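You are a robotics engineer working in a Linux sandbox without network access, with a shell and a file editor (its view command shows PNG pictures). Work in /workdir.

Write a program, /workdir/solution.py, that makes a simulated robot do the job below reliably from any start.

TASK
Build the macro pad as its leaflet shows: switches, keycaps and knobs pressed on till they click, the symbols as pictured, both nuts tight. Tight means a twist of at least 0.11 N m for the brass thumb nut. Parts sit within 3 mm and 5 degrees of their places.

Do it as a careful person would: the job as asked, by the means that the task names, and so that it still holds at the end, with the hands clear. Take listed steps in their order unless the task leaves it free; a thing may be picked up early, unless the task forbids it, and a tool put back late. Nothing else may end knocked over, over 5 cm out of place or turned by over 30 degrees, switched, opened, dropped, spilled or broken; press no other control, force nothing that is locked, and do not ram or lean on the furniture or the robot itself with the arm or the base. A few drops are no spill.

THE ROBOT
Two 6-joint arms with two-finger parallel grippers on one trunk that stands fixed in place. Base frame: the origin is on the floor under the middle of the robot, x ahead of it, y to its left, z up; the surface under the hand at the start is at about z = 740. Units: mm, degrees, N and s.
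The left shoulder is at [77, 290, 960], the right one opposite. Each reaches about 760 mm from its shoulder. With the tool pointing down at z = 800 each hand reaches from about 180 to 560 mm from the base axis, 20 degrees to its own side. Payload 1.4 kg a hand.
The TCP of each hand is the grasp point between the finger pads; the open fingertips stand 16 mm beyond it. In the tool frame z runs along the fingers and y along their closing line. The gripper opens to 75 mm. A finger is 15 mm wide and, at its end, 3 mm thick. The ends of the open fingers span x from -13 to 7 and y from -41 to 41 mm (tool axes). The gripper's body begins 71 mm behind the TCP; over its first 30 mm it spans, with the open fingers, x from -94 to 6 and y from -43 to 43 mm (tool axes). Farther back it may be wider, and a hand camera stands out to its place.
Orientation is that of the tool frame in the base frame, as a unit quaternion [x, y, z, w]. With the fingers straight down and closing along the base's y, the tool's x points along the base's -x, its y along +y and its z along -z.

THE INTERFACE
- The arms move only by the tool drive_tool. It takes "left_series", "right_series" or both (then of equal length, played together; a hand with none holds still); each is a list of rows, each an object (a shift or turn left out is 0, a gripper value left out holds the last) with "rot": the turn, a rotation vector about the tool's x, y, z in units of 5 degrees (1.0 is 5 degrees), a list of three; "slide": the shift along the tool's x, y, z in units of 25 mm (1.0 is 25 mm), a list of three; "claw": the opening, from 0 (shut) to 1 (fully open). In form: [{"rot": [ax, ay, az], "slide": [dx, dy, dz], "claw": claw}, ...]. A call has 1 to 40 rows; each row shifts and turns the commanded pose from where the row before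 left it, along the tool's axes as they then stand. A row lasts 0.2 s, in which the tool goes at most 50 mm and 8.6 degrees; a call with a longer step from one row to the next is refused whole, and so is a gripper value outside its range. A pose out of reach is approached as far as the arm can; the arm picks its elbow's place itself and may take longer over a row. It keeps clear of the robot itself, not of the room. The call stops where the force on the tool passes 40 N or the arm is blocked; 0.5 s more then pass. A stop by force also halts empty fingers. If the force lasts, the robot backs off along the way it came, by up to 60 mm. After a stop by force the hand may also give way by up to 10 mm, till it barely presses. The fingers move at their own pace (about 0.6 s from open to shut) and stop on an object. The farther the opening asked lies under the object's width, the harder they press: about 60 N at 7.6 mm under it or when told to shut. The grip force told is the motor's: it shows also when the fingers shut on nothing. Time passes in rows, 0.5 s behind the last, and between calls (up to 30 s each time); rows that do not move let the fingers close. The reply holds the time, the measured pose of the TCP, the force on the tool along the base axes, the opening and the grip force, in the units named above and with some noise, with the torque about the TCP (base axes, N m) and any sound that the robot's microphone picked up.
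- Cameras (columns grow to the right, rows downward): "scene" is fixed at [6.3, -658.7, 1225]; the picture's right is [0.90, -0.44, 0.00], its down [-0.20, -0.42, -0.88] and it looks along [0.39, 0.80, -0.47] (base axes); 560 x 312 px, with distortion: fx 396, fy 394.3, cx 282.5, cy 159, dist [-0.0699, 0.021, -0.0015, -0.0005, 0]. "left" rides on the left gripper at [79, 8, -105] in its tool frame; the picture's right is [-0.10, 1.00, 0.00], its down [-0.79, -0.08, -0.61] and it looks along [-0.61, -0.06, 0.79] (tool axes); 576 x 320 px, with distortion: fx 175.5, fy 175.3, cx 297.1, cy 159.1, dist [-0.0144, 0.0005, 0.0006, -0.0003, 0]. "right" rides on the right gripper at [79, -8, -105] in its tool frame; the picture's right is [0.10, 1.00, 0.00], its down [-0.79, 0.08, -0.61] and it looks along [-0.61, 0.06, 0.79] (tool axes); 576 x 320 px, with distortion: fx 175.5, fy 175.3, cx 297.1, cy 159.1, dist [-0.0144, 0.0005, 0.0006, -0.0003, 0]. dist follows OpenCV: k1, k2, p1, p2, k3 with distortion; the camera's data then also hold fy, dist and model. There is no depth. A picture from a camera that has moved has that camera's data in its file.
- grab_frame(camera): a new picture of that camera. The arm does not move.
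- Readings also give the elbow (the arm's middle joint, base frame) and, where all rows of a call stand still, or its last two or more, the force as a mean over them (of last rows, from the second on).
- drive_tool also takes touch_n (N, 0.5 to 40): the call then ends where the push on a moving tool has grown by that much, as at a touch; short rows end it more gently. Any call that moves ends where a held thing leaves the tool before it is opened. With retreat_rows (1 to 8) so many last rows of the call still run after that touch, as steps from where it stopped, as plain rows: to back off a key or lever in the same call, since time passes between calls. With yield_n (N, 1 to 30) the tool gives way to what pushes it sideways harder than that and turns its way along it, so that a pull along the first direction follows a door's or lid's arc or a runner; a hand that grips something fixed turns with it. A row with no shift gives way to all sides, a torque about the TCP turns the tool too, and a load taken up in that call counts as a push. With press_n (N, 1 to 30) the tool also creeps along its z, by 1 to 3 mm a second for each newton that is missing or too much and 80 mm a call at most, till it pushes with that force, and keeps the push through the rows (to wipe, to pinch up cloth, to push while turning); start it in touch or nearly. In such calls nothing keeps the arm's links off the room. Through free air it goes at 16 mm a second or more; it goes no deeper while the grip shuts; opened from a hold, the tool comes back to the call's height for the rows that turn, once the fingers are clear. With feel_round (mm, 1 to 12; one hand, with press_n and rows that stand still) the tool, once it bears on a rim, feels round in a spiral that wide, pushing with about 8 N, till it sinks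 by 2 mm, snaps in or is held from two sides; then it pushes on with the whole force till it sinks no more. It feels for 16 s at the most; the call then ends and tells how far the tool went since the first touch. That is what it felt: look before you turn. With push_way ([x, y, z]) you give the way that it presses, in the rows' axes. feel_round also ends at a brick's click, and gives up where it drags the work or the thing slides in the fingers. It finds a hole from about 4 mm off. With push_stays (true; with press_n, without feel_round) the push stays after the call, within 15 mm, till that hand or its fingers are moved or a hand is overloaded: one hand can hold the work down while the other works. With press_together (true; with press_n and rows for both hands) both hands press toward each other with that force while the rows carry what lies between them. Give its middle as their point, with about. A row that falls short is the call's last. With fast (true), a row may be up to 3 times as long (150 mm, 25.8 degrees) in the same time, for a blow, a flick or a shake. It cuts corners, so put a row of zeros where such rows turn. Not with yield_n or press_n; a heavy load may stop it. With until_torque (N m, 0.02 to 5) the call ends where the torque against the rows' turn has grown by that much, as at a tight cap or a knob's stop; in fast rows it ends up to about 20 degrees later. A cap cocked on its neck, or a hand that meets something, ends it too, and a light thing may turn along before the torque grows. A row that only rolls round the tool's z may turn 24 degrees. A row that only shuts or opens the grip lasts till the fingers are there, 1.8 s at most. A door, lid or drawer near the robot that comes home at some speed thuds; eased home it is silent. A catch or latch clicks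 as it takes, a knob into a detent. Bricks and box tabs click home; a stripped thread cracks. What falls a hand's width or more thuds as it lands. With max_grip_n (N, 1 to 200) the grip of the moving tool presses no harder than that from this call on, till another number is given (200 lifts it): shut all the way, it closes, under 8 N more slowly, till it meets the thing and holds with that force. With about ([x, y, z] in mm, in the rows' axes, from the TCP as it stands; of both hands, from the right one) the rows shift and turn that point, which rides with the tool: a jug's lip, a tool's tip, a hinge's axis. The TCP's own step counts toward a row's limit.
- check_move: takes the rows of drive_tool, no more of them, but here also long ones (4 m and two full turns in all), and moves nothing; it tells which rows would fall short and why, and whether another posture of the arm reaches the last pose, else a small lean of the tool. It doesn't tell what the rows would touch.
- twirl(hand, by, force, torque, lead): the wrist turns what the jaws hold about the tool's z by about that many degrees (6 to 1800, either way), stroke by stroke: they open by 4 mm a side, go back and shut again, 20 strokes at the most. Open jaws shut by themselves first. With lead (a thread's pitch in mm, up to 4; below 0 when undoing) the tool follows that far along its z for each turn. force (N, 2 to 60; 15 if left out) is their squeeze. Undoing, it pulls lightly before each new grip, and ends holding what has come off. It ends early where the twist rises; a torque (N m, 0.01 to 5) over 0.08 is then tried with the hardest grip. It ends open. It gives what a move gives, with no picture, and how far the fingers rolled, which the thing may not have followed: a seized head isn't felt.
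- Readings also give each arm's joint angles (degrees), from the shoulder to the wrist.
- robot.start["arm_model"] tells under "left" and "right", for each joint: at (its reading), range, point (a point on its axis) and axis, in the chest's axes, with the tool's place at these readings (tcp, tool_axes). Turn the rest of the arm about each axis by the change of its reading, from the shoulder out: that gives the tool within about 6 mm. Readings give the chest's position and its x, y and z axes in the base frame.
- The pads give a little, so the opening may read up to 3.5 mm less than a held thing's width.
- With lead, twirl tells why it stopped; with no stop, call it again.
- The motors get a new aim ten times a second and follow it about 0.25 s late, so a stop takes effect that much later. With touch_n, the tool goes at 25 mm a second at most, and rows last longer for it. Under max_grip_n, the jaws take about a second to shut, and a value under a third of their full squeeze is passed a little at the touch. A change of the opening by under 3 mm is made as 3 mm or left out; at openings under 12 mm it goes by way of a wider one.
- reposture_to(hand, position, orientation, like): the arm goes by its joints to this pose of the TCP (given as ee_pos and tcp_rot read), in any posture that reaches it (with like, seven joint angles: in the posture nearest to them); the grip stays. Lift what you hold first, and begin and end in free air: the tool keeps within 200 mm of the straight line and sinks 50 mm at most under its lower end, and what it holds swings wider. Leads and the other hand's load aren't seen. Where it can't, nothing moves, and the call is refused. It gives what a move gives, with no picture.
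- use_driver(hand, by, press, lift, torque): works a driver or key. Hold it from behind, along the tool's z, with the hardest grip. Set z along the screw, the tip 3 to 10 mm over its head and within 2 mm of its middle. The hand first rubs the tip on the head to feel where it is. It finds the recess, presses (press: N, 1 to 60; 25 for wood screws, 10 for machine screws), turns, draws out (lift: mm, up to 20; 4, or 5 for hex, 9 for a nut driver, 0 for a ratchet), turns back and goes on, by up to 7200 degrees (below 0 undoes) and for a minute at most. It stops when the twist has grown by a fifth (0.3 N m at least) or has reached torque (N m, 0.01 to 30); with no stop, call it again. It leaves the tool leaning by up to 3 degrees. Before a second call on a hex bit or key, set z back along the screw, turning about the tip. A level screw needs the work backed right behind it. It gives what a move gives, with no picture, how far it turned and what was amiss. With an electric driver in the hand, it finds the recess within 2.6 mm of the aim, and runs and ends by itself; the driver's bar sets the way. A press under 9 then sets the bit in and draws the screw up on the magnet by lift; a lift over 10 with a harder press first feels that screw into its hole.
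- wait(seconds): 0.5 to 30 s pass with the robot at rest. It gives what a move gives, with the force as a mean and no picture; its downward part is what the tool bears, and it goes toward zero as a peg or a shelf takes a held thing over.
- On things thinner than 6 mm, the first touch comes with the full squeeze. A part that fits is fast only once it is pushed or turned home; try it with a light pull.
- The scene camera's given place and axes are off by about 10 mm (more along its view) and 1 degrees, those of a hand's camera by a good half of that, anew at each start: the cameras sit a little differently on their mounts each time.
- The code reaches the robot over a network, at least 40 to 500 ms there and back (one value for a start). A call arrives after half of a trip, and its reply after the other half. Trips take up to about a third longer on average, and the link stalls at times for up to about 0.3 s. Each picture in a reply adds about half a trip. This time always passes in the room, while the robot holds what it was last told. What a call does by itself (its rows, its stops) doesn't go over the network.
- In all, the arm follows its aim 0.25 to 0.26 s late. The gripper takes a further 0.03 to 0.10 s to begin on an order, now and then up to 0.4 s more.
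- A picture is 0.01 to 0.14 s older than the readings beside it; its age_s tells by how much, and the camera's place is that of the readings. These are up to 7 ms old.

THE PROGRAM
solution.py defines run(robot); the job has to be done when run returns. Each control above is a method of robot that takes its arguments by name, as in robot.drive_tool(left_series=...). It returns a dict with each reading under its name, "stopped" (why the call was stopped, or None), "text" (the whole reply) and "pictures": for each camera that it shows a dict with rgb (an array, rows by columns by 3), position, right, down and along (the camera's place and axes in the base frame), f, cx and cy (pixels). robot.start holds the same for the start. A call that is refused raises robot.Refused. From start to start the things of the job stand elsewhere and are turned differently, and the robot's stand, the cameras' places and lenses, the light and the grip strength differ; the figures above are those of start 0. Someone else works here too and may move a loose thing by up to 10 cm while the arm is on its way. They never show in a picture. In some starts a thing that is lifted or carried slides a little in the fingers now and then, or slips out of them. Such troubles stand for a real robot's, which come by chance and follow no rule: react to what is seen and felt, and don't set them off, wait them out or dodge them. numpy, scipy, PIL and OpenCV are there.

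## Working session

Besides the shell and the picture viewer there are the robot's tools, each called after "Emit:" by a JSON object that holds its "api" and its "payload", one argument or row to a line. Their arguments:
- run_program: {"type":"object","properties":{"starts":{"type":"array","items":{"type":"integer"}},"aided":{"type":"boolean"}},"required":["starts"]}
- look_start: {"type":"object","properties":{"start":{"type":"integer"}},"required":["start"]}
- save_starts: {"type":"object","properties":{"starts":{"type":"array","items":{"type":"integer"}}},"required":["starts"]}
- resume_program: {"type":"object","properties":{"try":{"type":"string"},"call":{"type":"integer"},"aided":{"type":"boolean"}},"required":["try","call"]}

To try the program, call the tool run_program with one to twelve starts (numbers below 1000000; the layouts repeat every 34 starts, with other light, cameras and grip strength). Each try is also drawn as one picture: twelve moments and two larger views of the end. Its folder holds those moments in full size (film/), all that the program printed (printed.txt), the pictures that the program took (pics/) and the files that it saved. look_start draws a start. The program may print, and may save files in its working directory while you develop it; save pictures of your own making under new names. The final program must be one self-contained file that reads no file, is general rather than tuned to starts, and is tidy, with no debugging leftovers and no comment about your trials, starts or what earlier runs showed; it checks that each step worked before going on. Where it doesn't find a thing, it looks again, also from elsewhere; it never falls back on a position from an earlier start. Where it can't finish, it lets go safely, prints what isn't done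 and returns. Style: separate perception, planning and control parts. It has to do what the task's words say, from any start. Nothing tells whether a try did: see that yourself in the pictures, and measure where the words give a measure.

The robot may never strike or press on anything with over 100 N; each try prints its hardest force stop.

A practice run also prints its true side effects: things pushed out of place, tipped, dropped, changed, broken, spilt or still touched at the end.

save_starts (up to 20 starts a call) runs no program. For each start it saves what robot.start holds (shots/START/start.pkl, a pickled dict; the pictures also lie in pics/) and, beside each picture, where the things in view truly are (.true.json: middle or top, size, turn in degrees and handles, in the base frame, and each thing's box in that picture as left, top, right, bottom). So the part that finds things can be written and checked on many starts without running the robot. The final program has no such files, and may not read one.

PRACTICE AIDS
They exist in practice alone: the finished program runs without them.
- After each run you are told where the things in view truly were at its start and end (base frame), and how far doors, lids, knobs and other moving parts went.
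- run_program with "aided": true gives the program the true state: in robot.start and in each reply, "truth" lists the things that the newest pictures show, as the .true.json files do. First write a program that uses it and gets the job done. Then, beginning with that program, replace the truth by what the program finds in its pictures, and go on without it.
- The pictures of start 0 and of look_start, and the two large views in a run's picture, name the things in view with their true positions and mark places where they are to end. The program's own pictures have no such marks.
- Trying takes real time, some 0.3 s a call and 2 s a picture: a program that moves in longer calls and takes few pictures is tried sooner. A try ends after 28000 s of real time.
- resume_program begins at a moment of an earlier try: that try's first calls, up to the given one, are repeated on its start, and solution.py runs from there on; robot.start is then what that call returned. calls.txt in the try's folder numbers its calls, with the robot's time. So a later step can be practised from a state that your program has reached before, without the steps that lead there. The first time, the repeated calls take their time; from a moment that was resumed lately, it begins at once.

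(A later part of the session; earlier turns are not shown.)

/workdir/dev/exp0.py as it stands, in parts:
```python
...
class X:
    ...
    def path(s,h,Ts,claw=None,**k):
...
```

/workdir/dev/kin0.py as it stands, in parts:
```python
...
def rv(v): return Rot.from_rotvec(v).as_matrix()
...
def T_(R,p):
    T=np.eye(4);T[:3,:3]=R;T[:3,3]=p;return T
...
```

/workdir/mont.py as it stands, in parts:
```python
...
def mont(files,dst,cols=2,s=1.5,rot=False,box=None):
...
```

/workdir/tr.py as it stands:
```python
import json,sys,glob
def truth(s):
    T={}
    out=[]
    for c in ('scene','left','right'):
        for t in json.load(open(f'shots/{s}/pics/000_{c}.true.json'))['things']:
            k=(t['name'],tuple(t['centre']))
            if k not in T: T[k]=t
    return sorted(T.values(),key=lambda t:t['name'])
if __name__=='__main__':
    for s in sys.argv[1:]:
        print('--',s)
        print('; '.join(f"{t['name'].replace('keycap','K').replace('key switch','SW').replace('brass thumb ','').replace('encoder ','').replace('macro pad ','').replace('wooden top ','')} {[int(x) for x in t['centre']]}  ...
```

View /workdir/v/a.png

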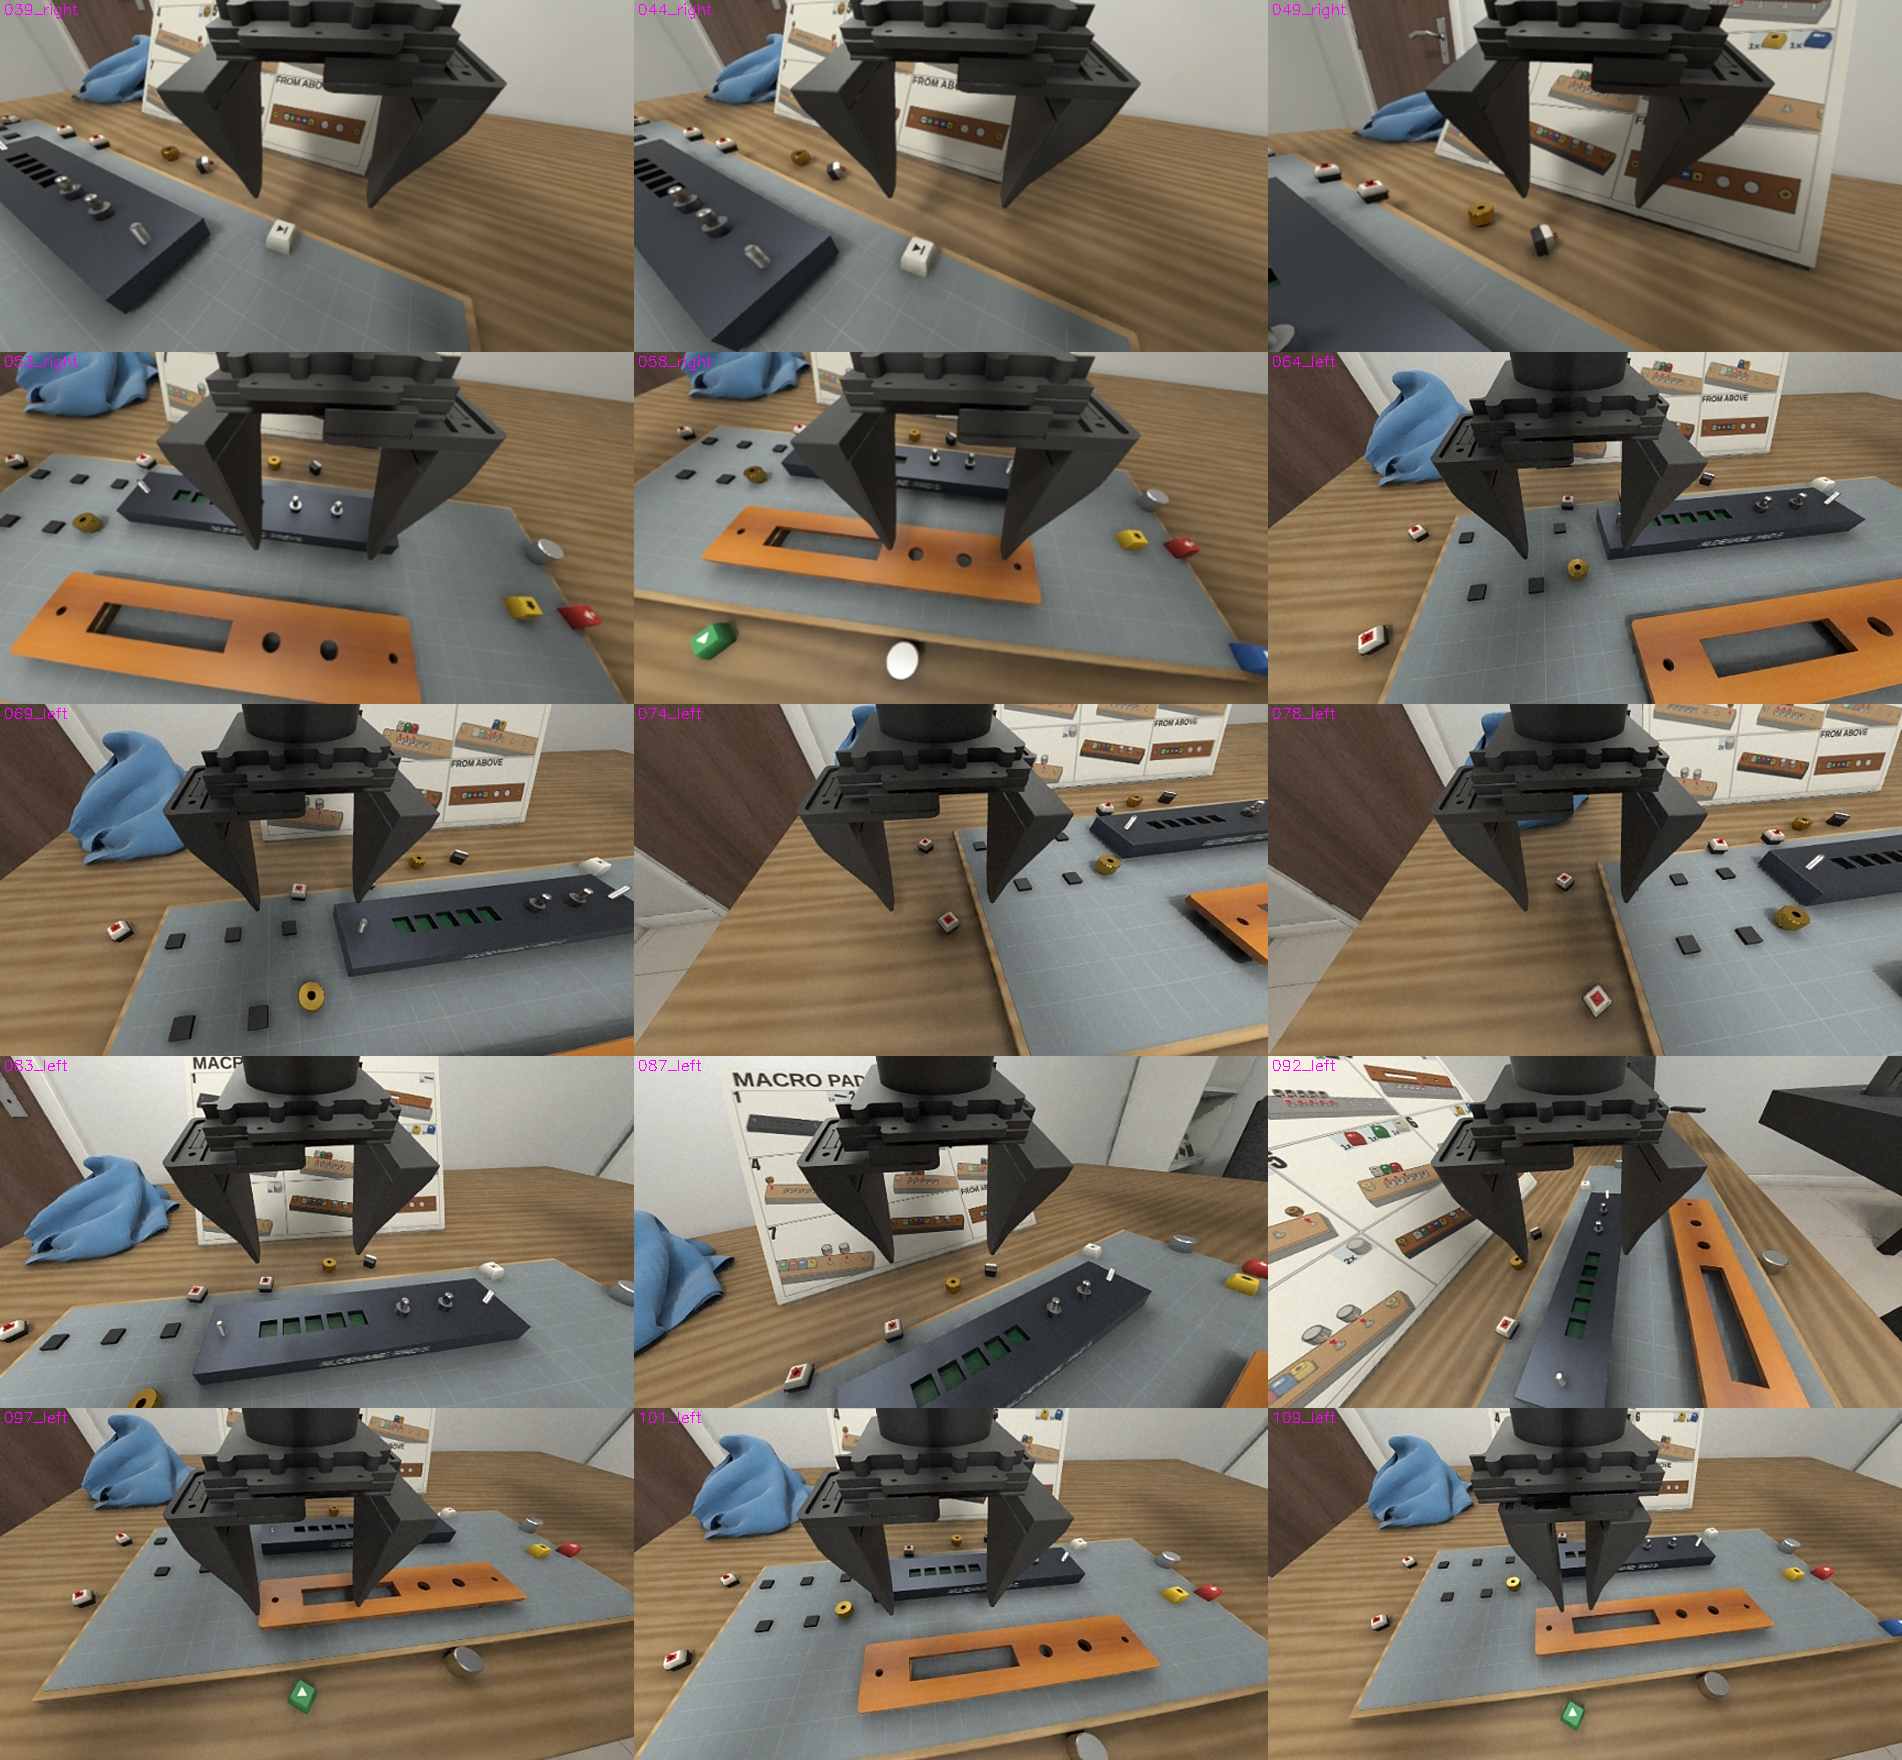

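```bash
cd /workdir; cat > dev/vis0.py <<'E'
import numpy as np,cv2,pickle
from kin0 import *
from scipy.optimize import least_squares
class Cam:
    def __init__(s,p):
        s.T=T_(Rot.from_matrix(np.array([p['right'],p['down'],p['along']]).T).as_matrix(),np.array(p['position'],float))
        s.K=np.array([[p['f'],0,p['cx']],[0,p['fy'],p['cy']],[0,0,1.]]);s.d=np.array(p['dist'],float);s.rgb=p['rgb']
    def pc(s,X):
        x=X[...,0]/np.maximum(X[...,2],1e-3);y=X[...,1]/np.maximum(X[...,2],1e-3);r=np.minimum(x*x+y*y,6);k1,k2,p1,p2,_=s.d
        g=1+k1*r+k2*r*r
        return np.stack([s.K[0,0]*(x*g+2*p1*x*y+p2*(r+2*x*x))+s.K[0,2],s.K[1,1]*(y*g+p1*(r+2*y*y)+2*p2*x*y)+s.K[1,2]],-1)
    def proj(s,X,T=None):
        T=s.T if T is None else T
        return s.pc((np.asarray(X,float)-T[:3,3])@T[:3,:3])
    def ray(s,uv):
        n=cv2.undistortPoints(np.array(uv,float).reshape(-1,1,2),s.K,s.d).reshape(-1,2)
        return np.c_[n,np.ones(len(n))]@s.T[:3,:3].T
    def onz(s,uv,z):
        r=s.ray(uv);return s.T[:3,3]+r*((z-s.T[2,3])/r[:,2:3])
    def rect(s,x0,x1,y0,y1,z,k=4):
        X,Y=np.meshgrid(np.arange(x1,x0,-1/k),np.arange(y1,y0,-1/k),indexing='ij')
        uv=s.proj(np.stack([X,Y,X*0+z],-1)).astype(np.float32)
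        return cv2.remap(s.rgb,uv[...,0],uv[...,1],cv2.INTER_CUBIC)
def pics(run):
    L=pickle.load(open(run+'/log.pkl','rb'))
    return L,[(h,r) for n,k,r in L for h in r['pictures'] if h!='scene']
def rect_pts(c,sx,sy,z,step=3):
    P=[];D=[]
    cs=np.array([[-1,-1],[1,-1],[1,1],[-1,1]])*[sx/2,sy/2]+c
    for a,b in zip(cs,np.roll(cs,-1,0)):
        n=max(2,int(np.linalg.norm(b-a)/step));t=(np.arange(n)+.5)/n
        P.append(np.c_[a+np.outer(t,b-a),np.full(n,z)]);D.append(np.tile(np.r_[(b-a)/np.linalg.norm(b-a),0],(n,1)))
    return np.vstack(P),np.vstack(D)
def fit(cam,P,D,W,mask,ranges=(22,14,8,5,3,2)):
    lg=np.log(cam.rgb.astype(np.float32)+8);T0=cam.T.copy();x=np.zeros(6)
    def TT(x): return T_(rv(x[3:]/200)@T0[:3,:3],T0[:3,3]+x[:3])
    out=np.cross(D,[0,0,1.])
    for R in ranges:
        T=TT(x);uv=cam.proj(P,T);t=cam.proj(P+D*.5,T)-uv;t/=np.linalg.norm(t,axis=1)[:,None]
        n=np.c_[t[:,1],-t[:,0]];n*=np.sign(((cam.proj(P+out,T)-uv)*n).sum(1))[:,None]
        ok=(((P-T[:3,3])@T[:3,2])>30)&(uv[:,0]>3)&(uv[:,0]<572)&(uv[:,1]>3)&(uv[:,1]<316)
        o=np.arange(-R-1,R+1.1,.5);S=(uv[:,None]+n[:,None]*o[None,:,None]).astype(np.float32)
        pr=(cv2.remap(lg,S[...,0],S[...,1],cv2.INTER_LINEAR,borderMode=cv2.BORDER_REPLICATE)*W[:,None]).sum(2)
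        m=cv2.remap(mask,S[...,0],S[...,1],cv2.INTER_NEAREST,borderValue=1)[:,2:-2]
        g=(pr[:,:-4]-pr[:,4:])*(m==0);i=np.clip(g.argmax(1),1,g.shape[1]-2);a=np.arange(len(g))
        g0,g1,g2=g[a,i-1],g[a,i],g[a,i+1];off=o[2:-2][i]+.5*np.clip(.5*(g0-g2)/np.minimum(g0-2*g1+g2,-1e-6),-1,1)
        ok&=(g1>.25)&(g0>0)&(g2>0);tg=uv+n*off[:,None]
        f=lambda x:np.r_[((cam.proj(P[ok],TT(x))-tg[ok])*n[ok]).sum(1),x/30]
        x=least_squares(f,x,loss='cauchy',f_scale=max(.4,R/5)).x
    cam.T=TT(x);res=f(x)[:-6]
    return ok.sum(),np.median(np.abs(res)),x
E
cat > dev/m1.py <<'E'
from vis0 import *
np.set_printoptions(suppress=True,precision=2,linewidth=160)
L,ps=pics('/workdir/runs/006_start0')
A=[rect_pts([365,30],56,266,768),rect_pts([425,30],230,590,752),rect_pts([480,30],56,266,768)]
W=[[.6,0,-.6],[-1,0,1],[-.25,-.25,-.2]]
P=np.vstack([a[0] for a in A]);D=np.vstack([a[1] for a in A]);W=np.vstack([np.tile(w,(len(a[0]),1)) for a,w in zip(A,W)]).astype(np.float32)
cams=[];ims=[]
for h,r in ps[:-5]:
    c=Cam(r['pictures'][h])
    st=np.stack([rr['pictures'][h]['rgb'].max(2) for hh,rr in ps[:-5] if hh==h]);mask=cv2.dilate(((np.percentile(st,80,axis=0)<100)&(np.arange(320)[:,None]>120)).astype(np.uint8),np.ones((5,5)))
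    cP=P.copy();n=len(A[2][0]);sil=(np.cross(D[-n:],[0,0,1.])*(c.T[:3,3]-P[-n:])).sum(1)>0;cP[-n:][sil,2]=752
    n=len(A[0][0]);sil=(np.cross(D[:n],[0,0,1.])*(c.T[:3,3]-P[:n])).sum(1)>0;cP[:n][sil,2]=762
    print(h,fit(c,cP,D,W,mask));cams.append(c)
    im=cv2.resize(c.rgb[...,::-1],None,fx=2,fy=2)
    for u,v in c.proj(cP)*2+.5:
        if abs(u)<3000 and abs(v)<3000: cv2.circle(im,(int(u),int(v)),1,(255,0,255),-1)
    ims.append(im)
pickle.dump(cams,open('/workdir/dev/cams.pkl','wb'))
import sys;sys.path.insert(0,'/workdir');from mont import mont
mont([cams[i].rect(295,555,-280,340,752,1.5)[...,::-1] for i in (2,13,21,23)],'/workdir/v/a.png',2,1)
mont([ims[i] for i in (2,3,7,16,19,21)],'/workdir/v/b.png',2,.8,True)
E
cd dev; python3 m1.py
```

```text
right (np.int64(668), np.float64(0.27931399596801465), array([16.68, -0.21,  2.56, -8.64, 14.9 ,  2.62]))
left (np.int64(685), np.float64(0.26981437240258344), array([-13.68,  -2.97,   5.4 ,  -1.68, -16.85,  -4.99]))
right (np.int64(694), np.float64(0.27773034147579045), array([15.83, -0.42,  1.14, -8.51, 14.51,  3.65]))
right (np.int64(296), np.float64(0.21061801170094813), array([  4.06,  -9.93, -12.4 , -11.02,   0.55,   2.87]))
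right (np.int64(339), np.float64(0.17815712131220426), array([ 11.9 ,  -5.05,   0.9 , -10.56,  16.54,   3.97]))
right (np.int64(436), np.float64(0.25744258468888237), array([ 11.01,  -4.69,  -1.96, -10.6 ,  17.26,   3.38]))
right (np.int64(347), np.float64(0.4115989936956297), array([16.82,  3.15,  6.98, -2.82, 19.28,  3.66]))
right (np.int64(203), np.float64(0.13420952132867356), array([ 1.57,  1.16, -7.9 , -0.04, -0.45,  3.7 ]))
right (np.int64(229), np.float64(0.1661551981246892), array([  6.74,  -9.96, -10.79,   2.48,   0.25,   7.32]))
right (np.int64(376), np.float64(0.2642810188203306), array([18.18,  3.45,  9.51, -3.17, 21.23,  3.61]))
right (np.int64(273), np.float64(0.1026466363221043), array([ 0.53,  1.64, -1.29, -8.93,  2.53,  0.47]))
right (np.int64(257), np.float64(0.10533051861756816), array([ 2.5 ,  1.51, -4.7 , -7.17,  0.97,  2.24]))
right (np.int64(130), np.float64(0.0710681945267676), array([  6.1 ,  -2.33,  -3.17, -13.13,   4.36,   2.37]))
right (np.int64(423), np.float64(0.33804354060087805), array([ 14.96, -10.37,  -5.34, -10.85,  10.41,   2.97]))
right (np.int64(569), np.float64(0.30217123044931815), array([ 19.92,  -8.34,  -0.8 , -12.39,  13.49,   2.75]))
left (np.int64(456), np.float64(0.3898324676724152), array([-11.33,  -0.39,   3.85,   2.56, -16.21,  -4.27]))
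left (np.int64(328), np.float64(0.21757938017373768), array([-26.53,  -3.47,  -6.02,   2.56, -34.11,  -4.68]))
left (np.int64(352), np.float64(0.2582378657244754), array([-16.13,  -0.12,   2.44,   6.66, -20.06,  -3.98]))
left (np.int64(237), np.float64(0.2868193297177694), array([-15.5 ,   2.38,   6.29,   5.92, -18.08,  -3.96]))
left (np.int64(361), np.float64(0.23475274613102234), array([-20.85,   0.48,  -1.57,  -1.3 , -25.34,  -4.32]))
left (np.int64(278), np.float64(0.13745706426843618), array([-27.75,  -4.91,  -3.41,  -0.55, -33.65,  -3.72]))
left (np.int64(518), np.float64(0.17315120026512792), array([ -3.63,   2.97,  10.57,  -3.55, -11.84,  -3.91]))
left (np.int64(584), np.float64(0.22240153949440328), array([-13.68,  -1.16,   4.77,  -2.37, -16.22,  -5.75]))
left (np.int64(631), np.float64(0.3887117061927714), array([-13.4 ,  -2.37,   4.72,  -1.97, -16.01,  -6.15]))
```

View /workdir/v/b.png

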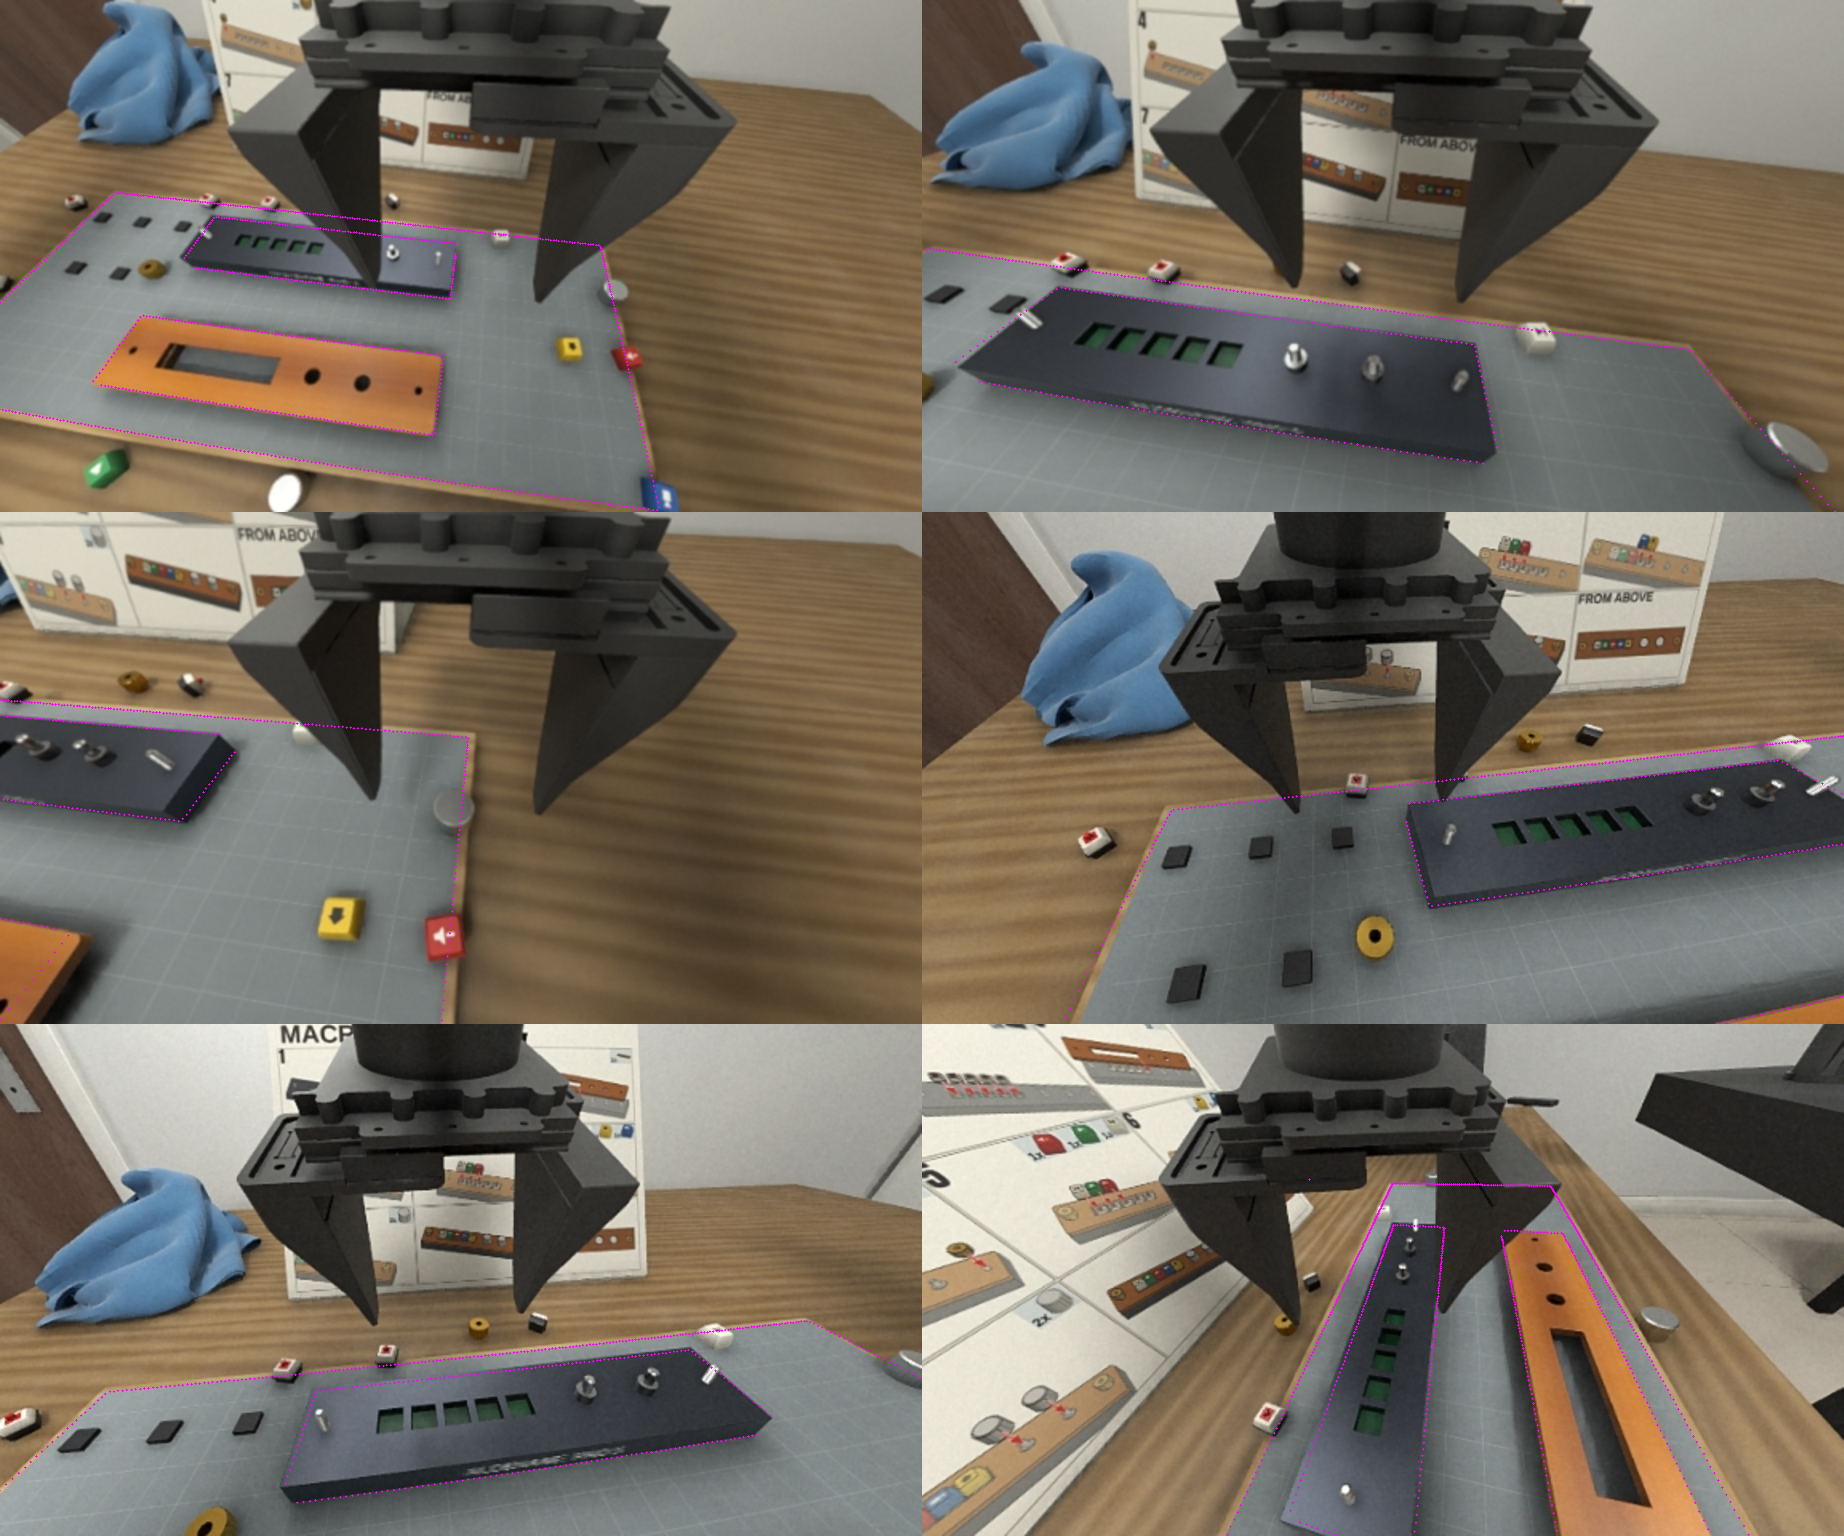

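```bash
cd /workdir; cat > dev/m2.py <<'E'
from vis0 import *
import sys;sys.path.insert(0,'/workdir');from mont import mont
np.set_printoptions(suppress=True,precision=2,linewidth=160)
L,ps=pics('/workdir/runs/006_start0')
cams=pickle.load(open('cams.pkl','rb'));ps=ps[:-5]
masks={}
for h in('left','right'):
    st=np.stack([rr['pictures'][h]['rgb'].max(2) for hh,rr in ps if hh==h]);masks[h]=cv2.dilate(((np.percentile(st,80,axis=0)<100)&(np.arange(320)[:,None]>120)).astype(np.uint8),np.ones((5,5)))
def model(c,H,rim,top=752):
    A=[rect_pts([365,30],56,266,768),rect_pts([425,30],240-2*rim,600-2*rim,752),rect_pts([480,30],56,266,752+H)]
    W=[[.6,0,-.6],[-1,0,1],[-.25,-.25,-.2]]
    for a,z in((A[0],762),(A[2],752)):
        sil=(np.cross(a[1],[0,0,1.])*(c.T[:3,3]-a[0])).sum(1)>0;a[0][sil,2]=z
    return np.vstack([a[0] for a in A]),np.vstack([a[1] for a in A]),np.vstack([np.tile(w,(len(a[0]),1)) for a,w in zip(A,W)]).astype(np.float32)
import copy
best=None
for H in (17,18,19,20,21,22):
  for rim in (3,4,5,6):
    o=[];cs=[]
    for (h,r),c in zip(ps,cams):
        c=copy.copy(c);o.append(fit(c,*model(c,H,rim),masks[h],(6,3,2))[1]);cs.append(c)
    print(H,rim,np.mean(o).round(3),end=' | ')
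    if best is None or np.mean(o)<best[0]: best=(np.mean(o),H,rim,cs)
  print()
_,H,rim,cs=best
pickle.dump(cs,open('cams2.pkl','wb'))
mont([cs[i].rect(440,520,-120,180,752+H,6)[...,::-1] for i in (3,19,21)]+[cs[13].rect(325,405,-120,180,768,6)[...,::-1]],'/workdir/v/a.png',1,1)
mont([cs[i].rect(295,555,-280,340,752,3)[...,::-1] for i in (23,)],'/workdir/v/b.png',1,1)
E
cd dev; time python3 m2.py
```

```text
17 3 0.26 | 17 4 0.265 | 17 5 0.241 | 17 6 0.225 | 
18 3 0.258 | 18 4 0.262 | 18 5 0.222 | 18 6 0.203 | 
19 3 0.229 | 19 4 0.233 | 19 5 0.211 | 19 6 0.195 | 
20 3 0.233 | 20 4 0.229 | 20 5 0.215 | 20 6 0.212 | 
21 3 0.234 | 21 4 0.236 | 21 5 0.229 | 21 6 0.227 | 
22 3 0.252 | 22 4 0.259 | 22 5 0.223 | 22 6 0.22 | 
real	0m37.041s
user	0m36.327s
sys	0m0.629s
```

View /workdir/v/a.png

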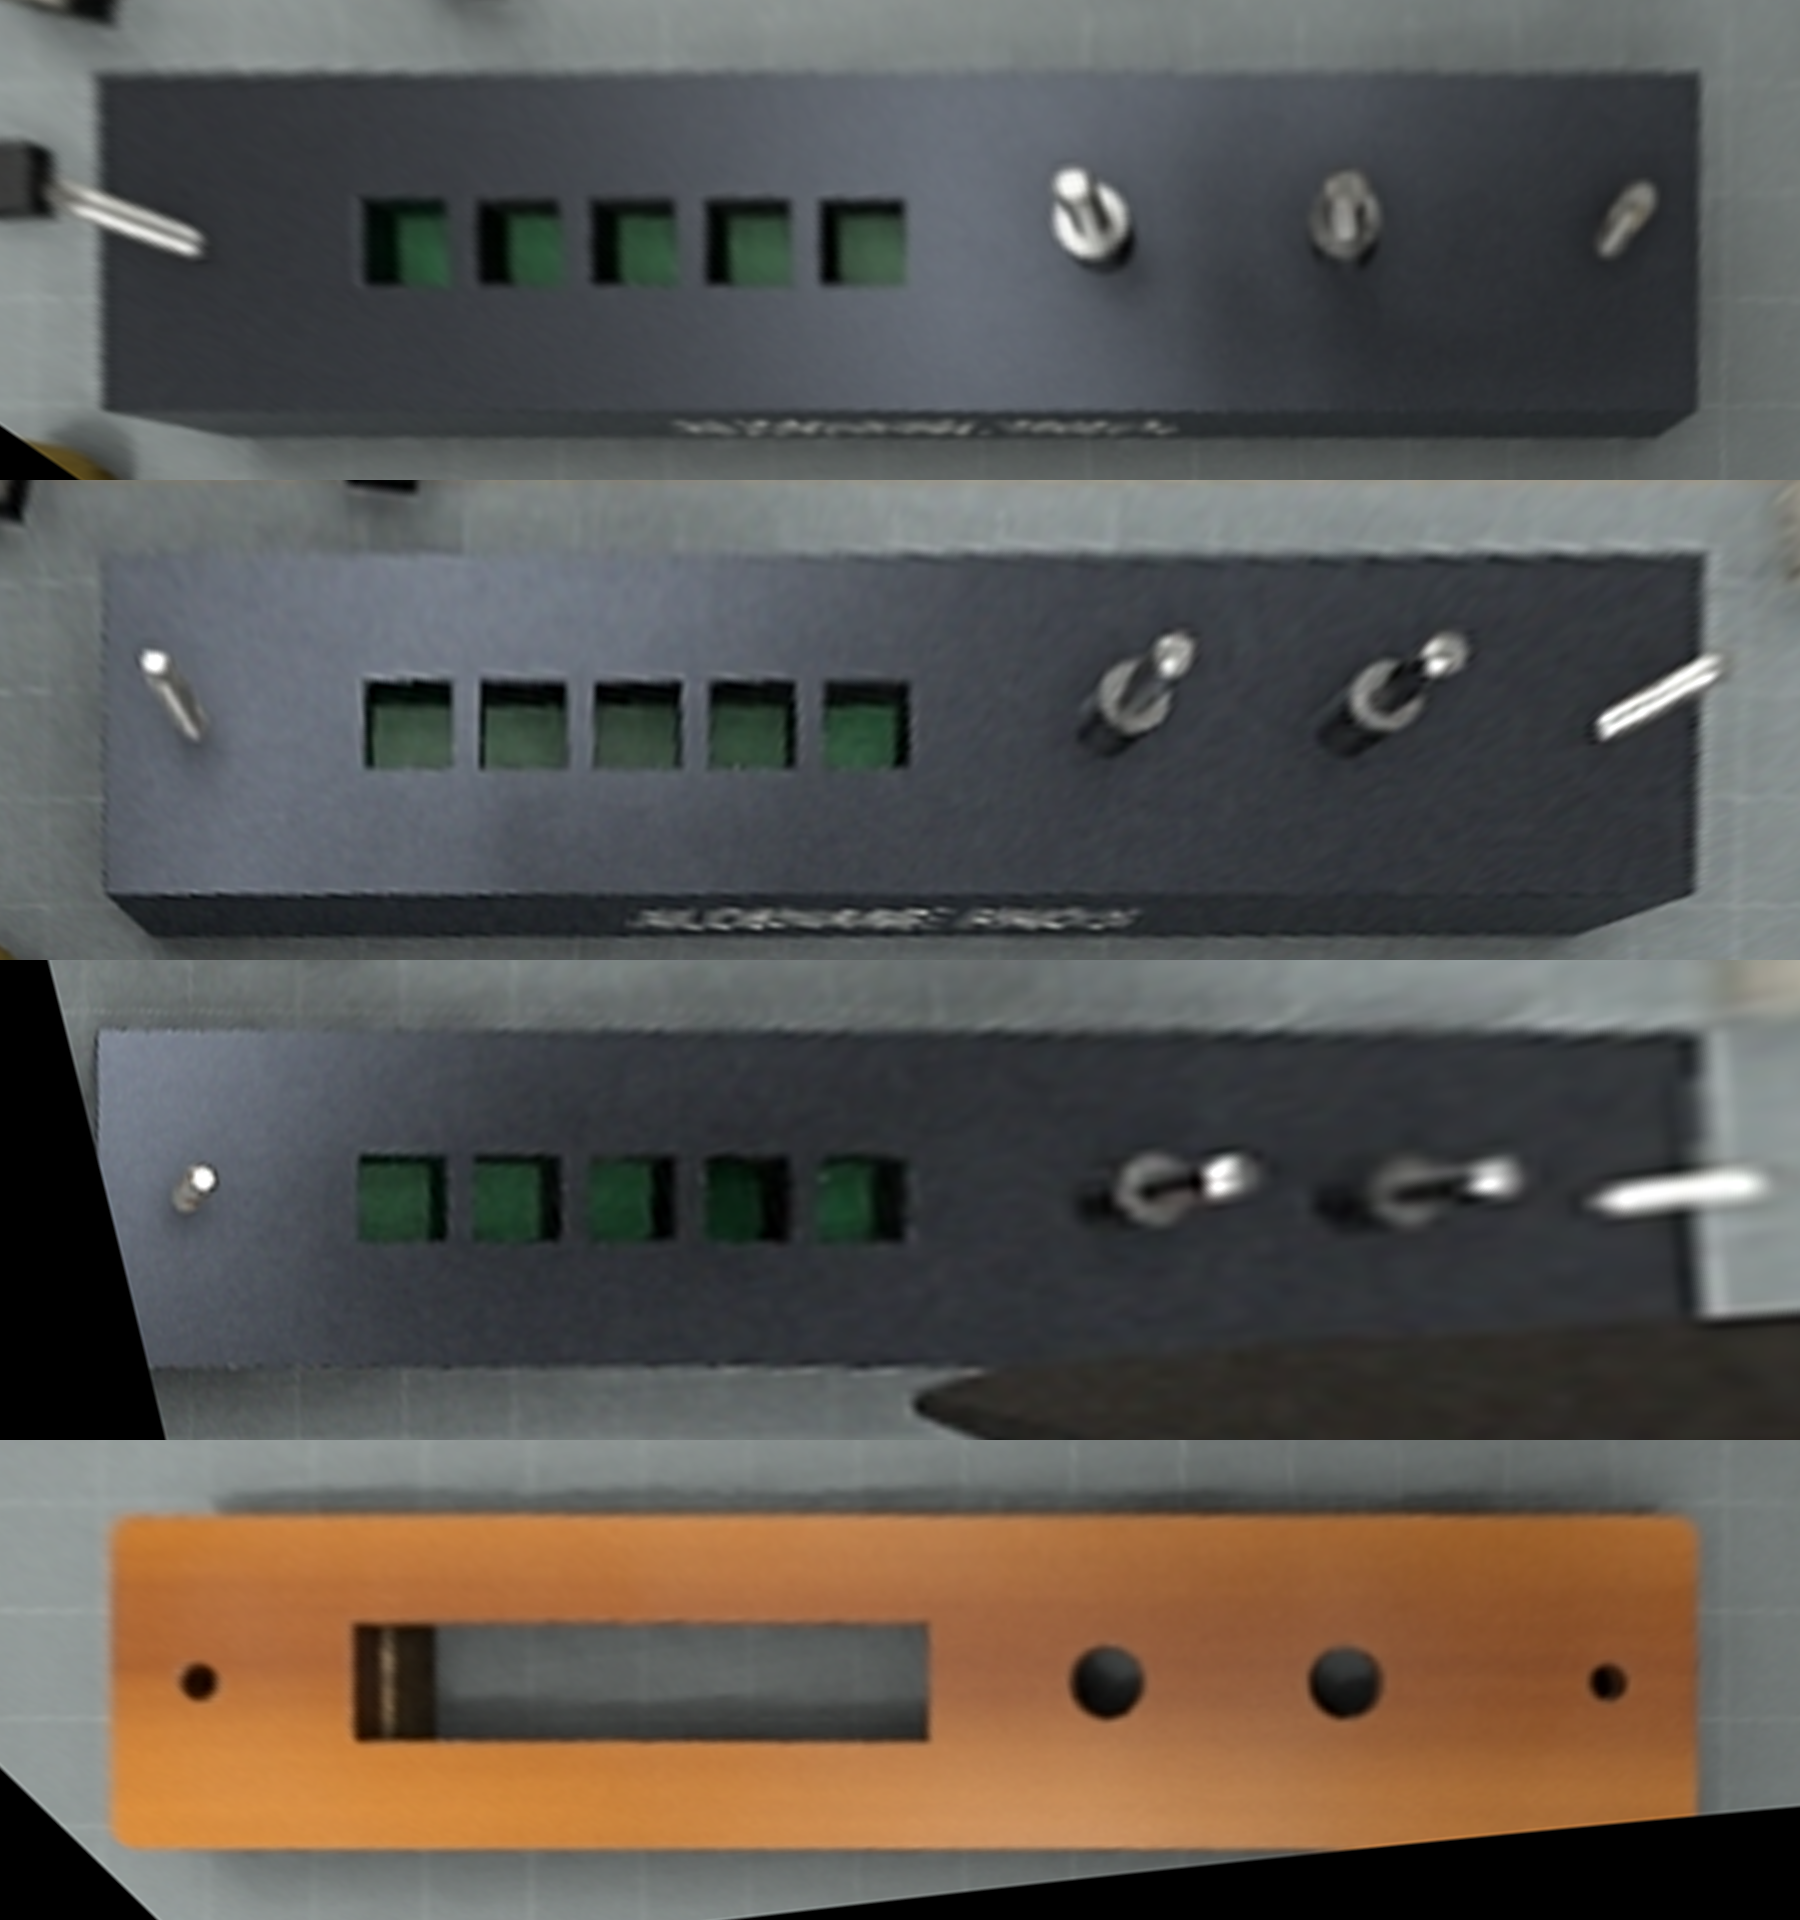

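View /workdir/v/b.png

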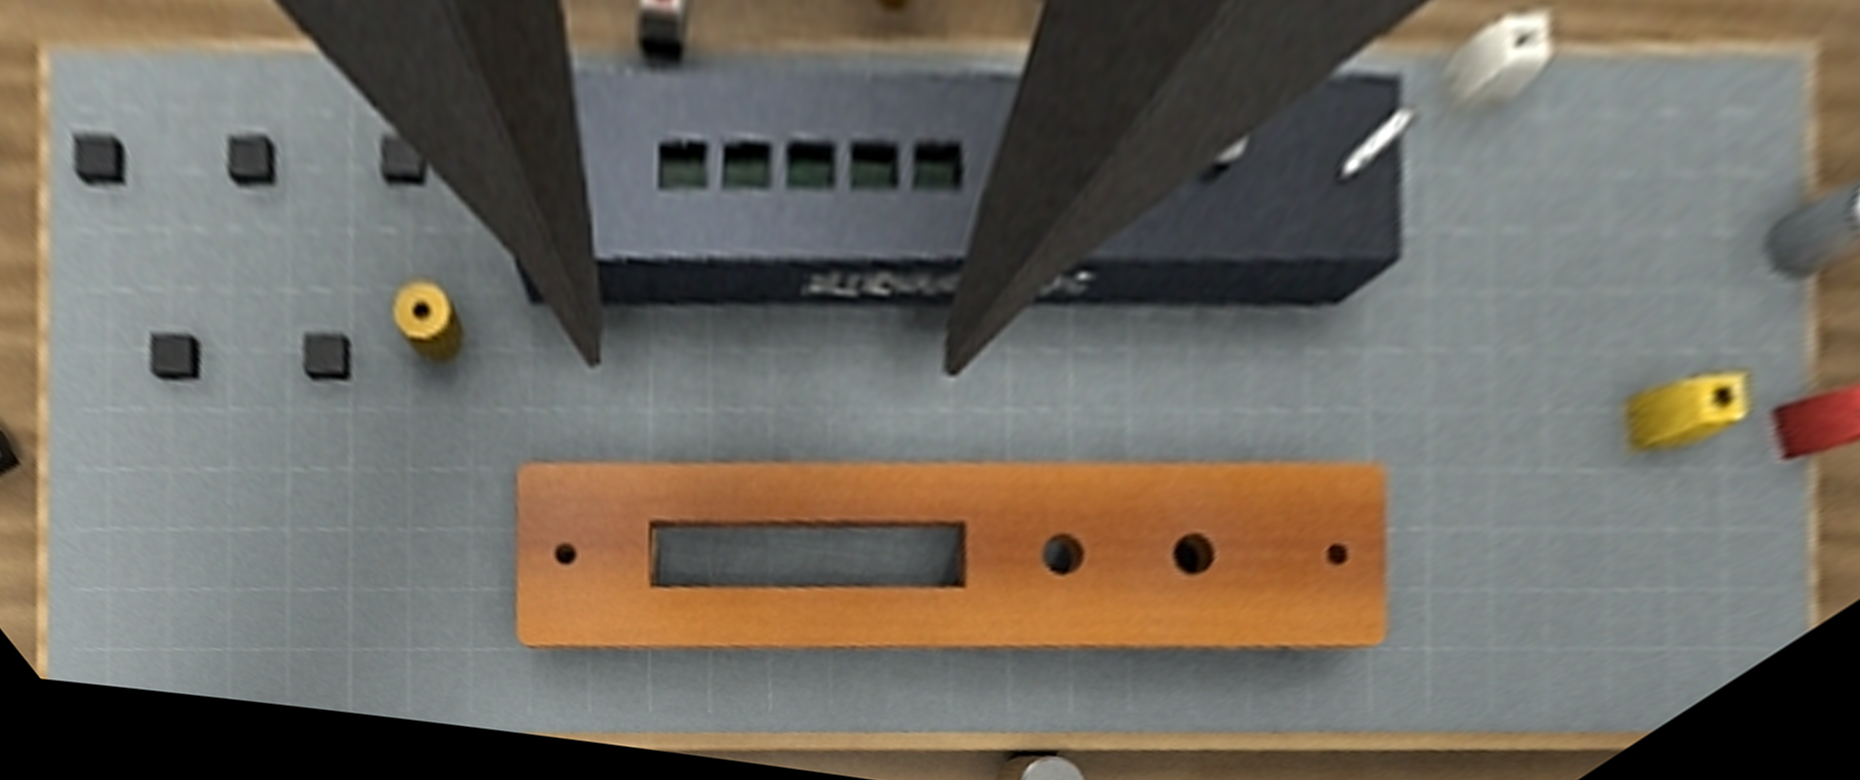

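```bash
cd /workdir/dev; cat > m3.py <<'E'
from vis0 import *
import sys;sys.path.insert(0,'/workdir');from mont import mont
from tr import truth
import os;os.chdir('/workdir')
cs=pickle.load(open('dev/cams2.pkl','rb'))
ims=[]
for t in truth(0):
    if t['size'][0]>30: continue
    p=np.array(t['centre']);o=[]
    for c in cs:
        u,v=c.proj(p)
        if 15<u<560 and 12<v<135: o.append((np.linalg.norm(p-c.T[:3,3]),c,u,v))
    o.sort(key=lambda a:a[0])
    for d,c,u,v in o[:2]:
        ims.append(cv2.getRectSubPix(c.rgb,(50,50),(float(u),float(v)))[::-1,::-1,::-1])
mont(ims,'v/a.png',7,5)
E
python3 m3.py
```

```text
(no output)
```

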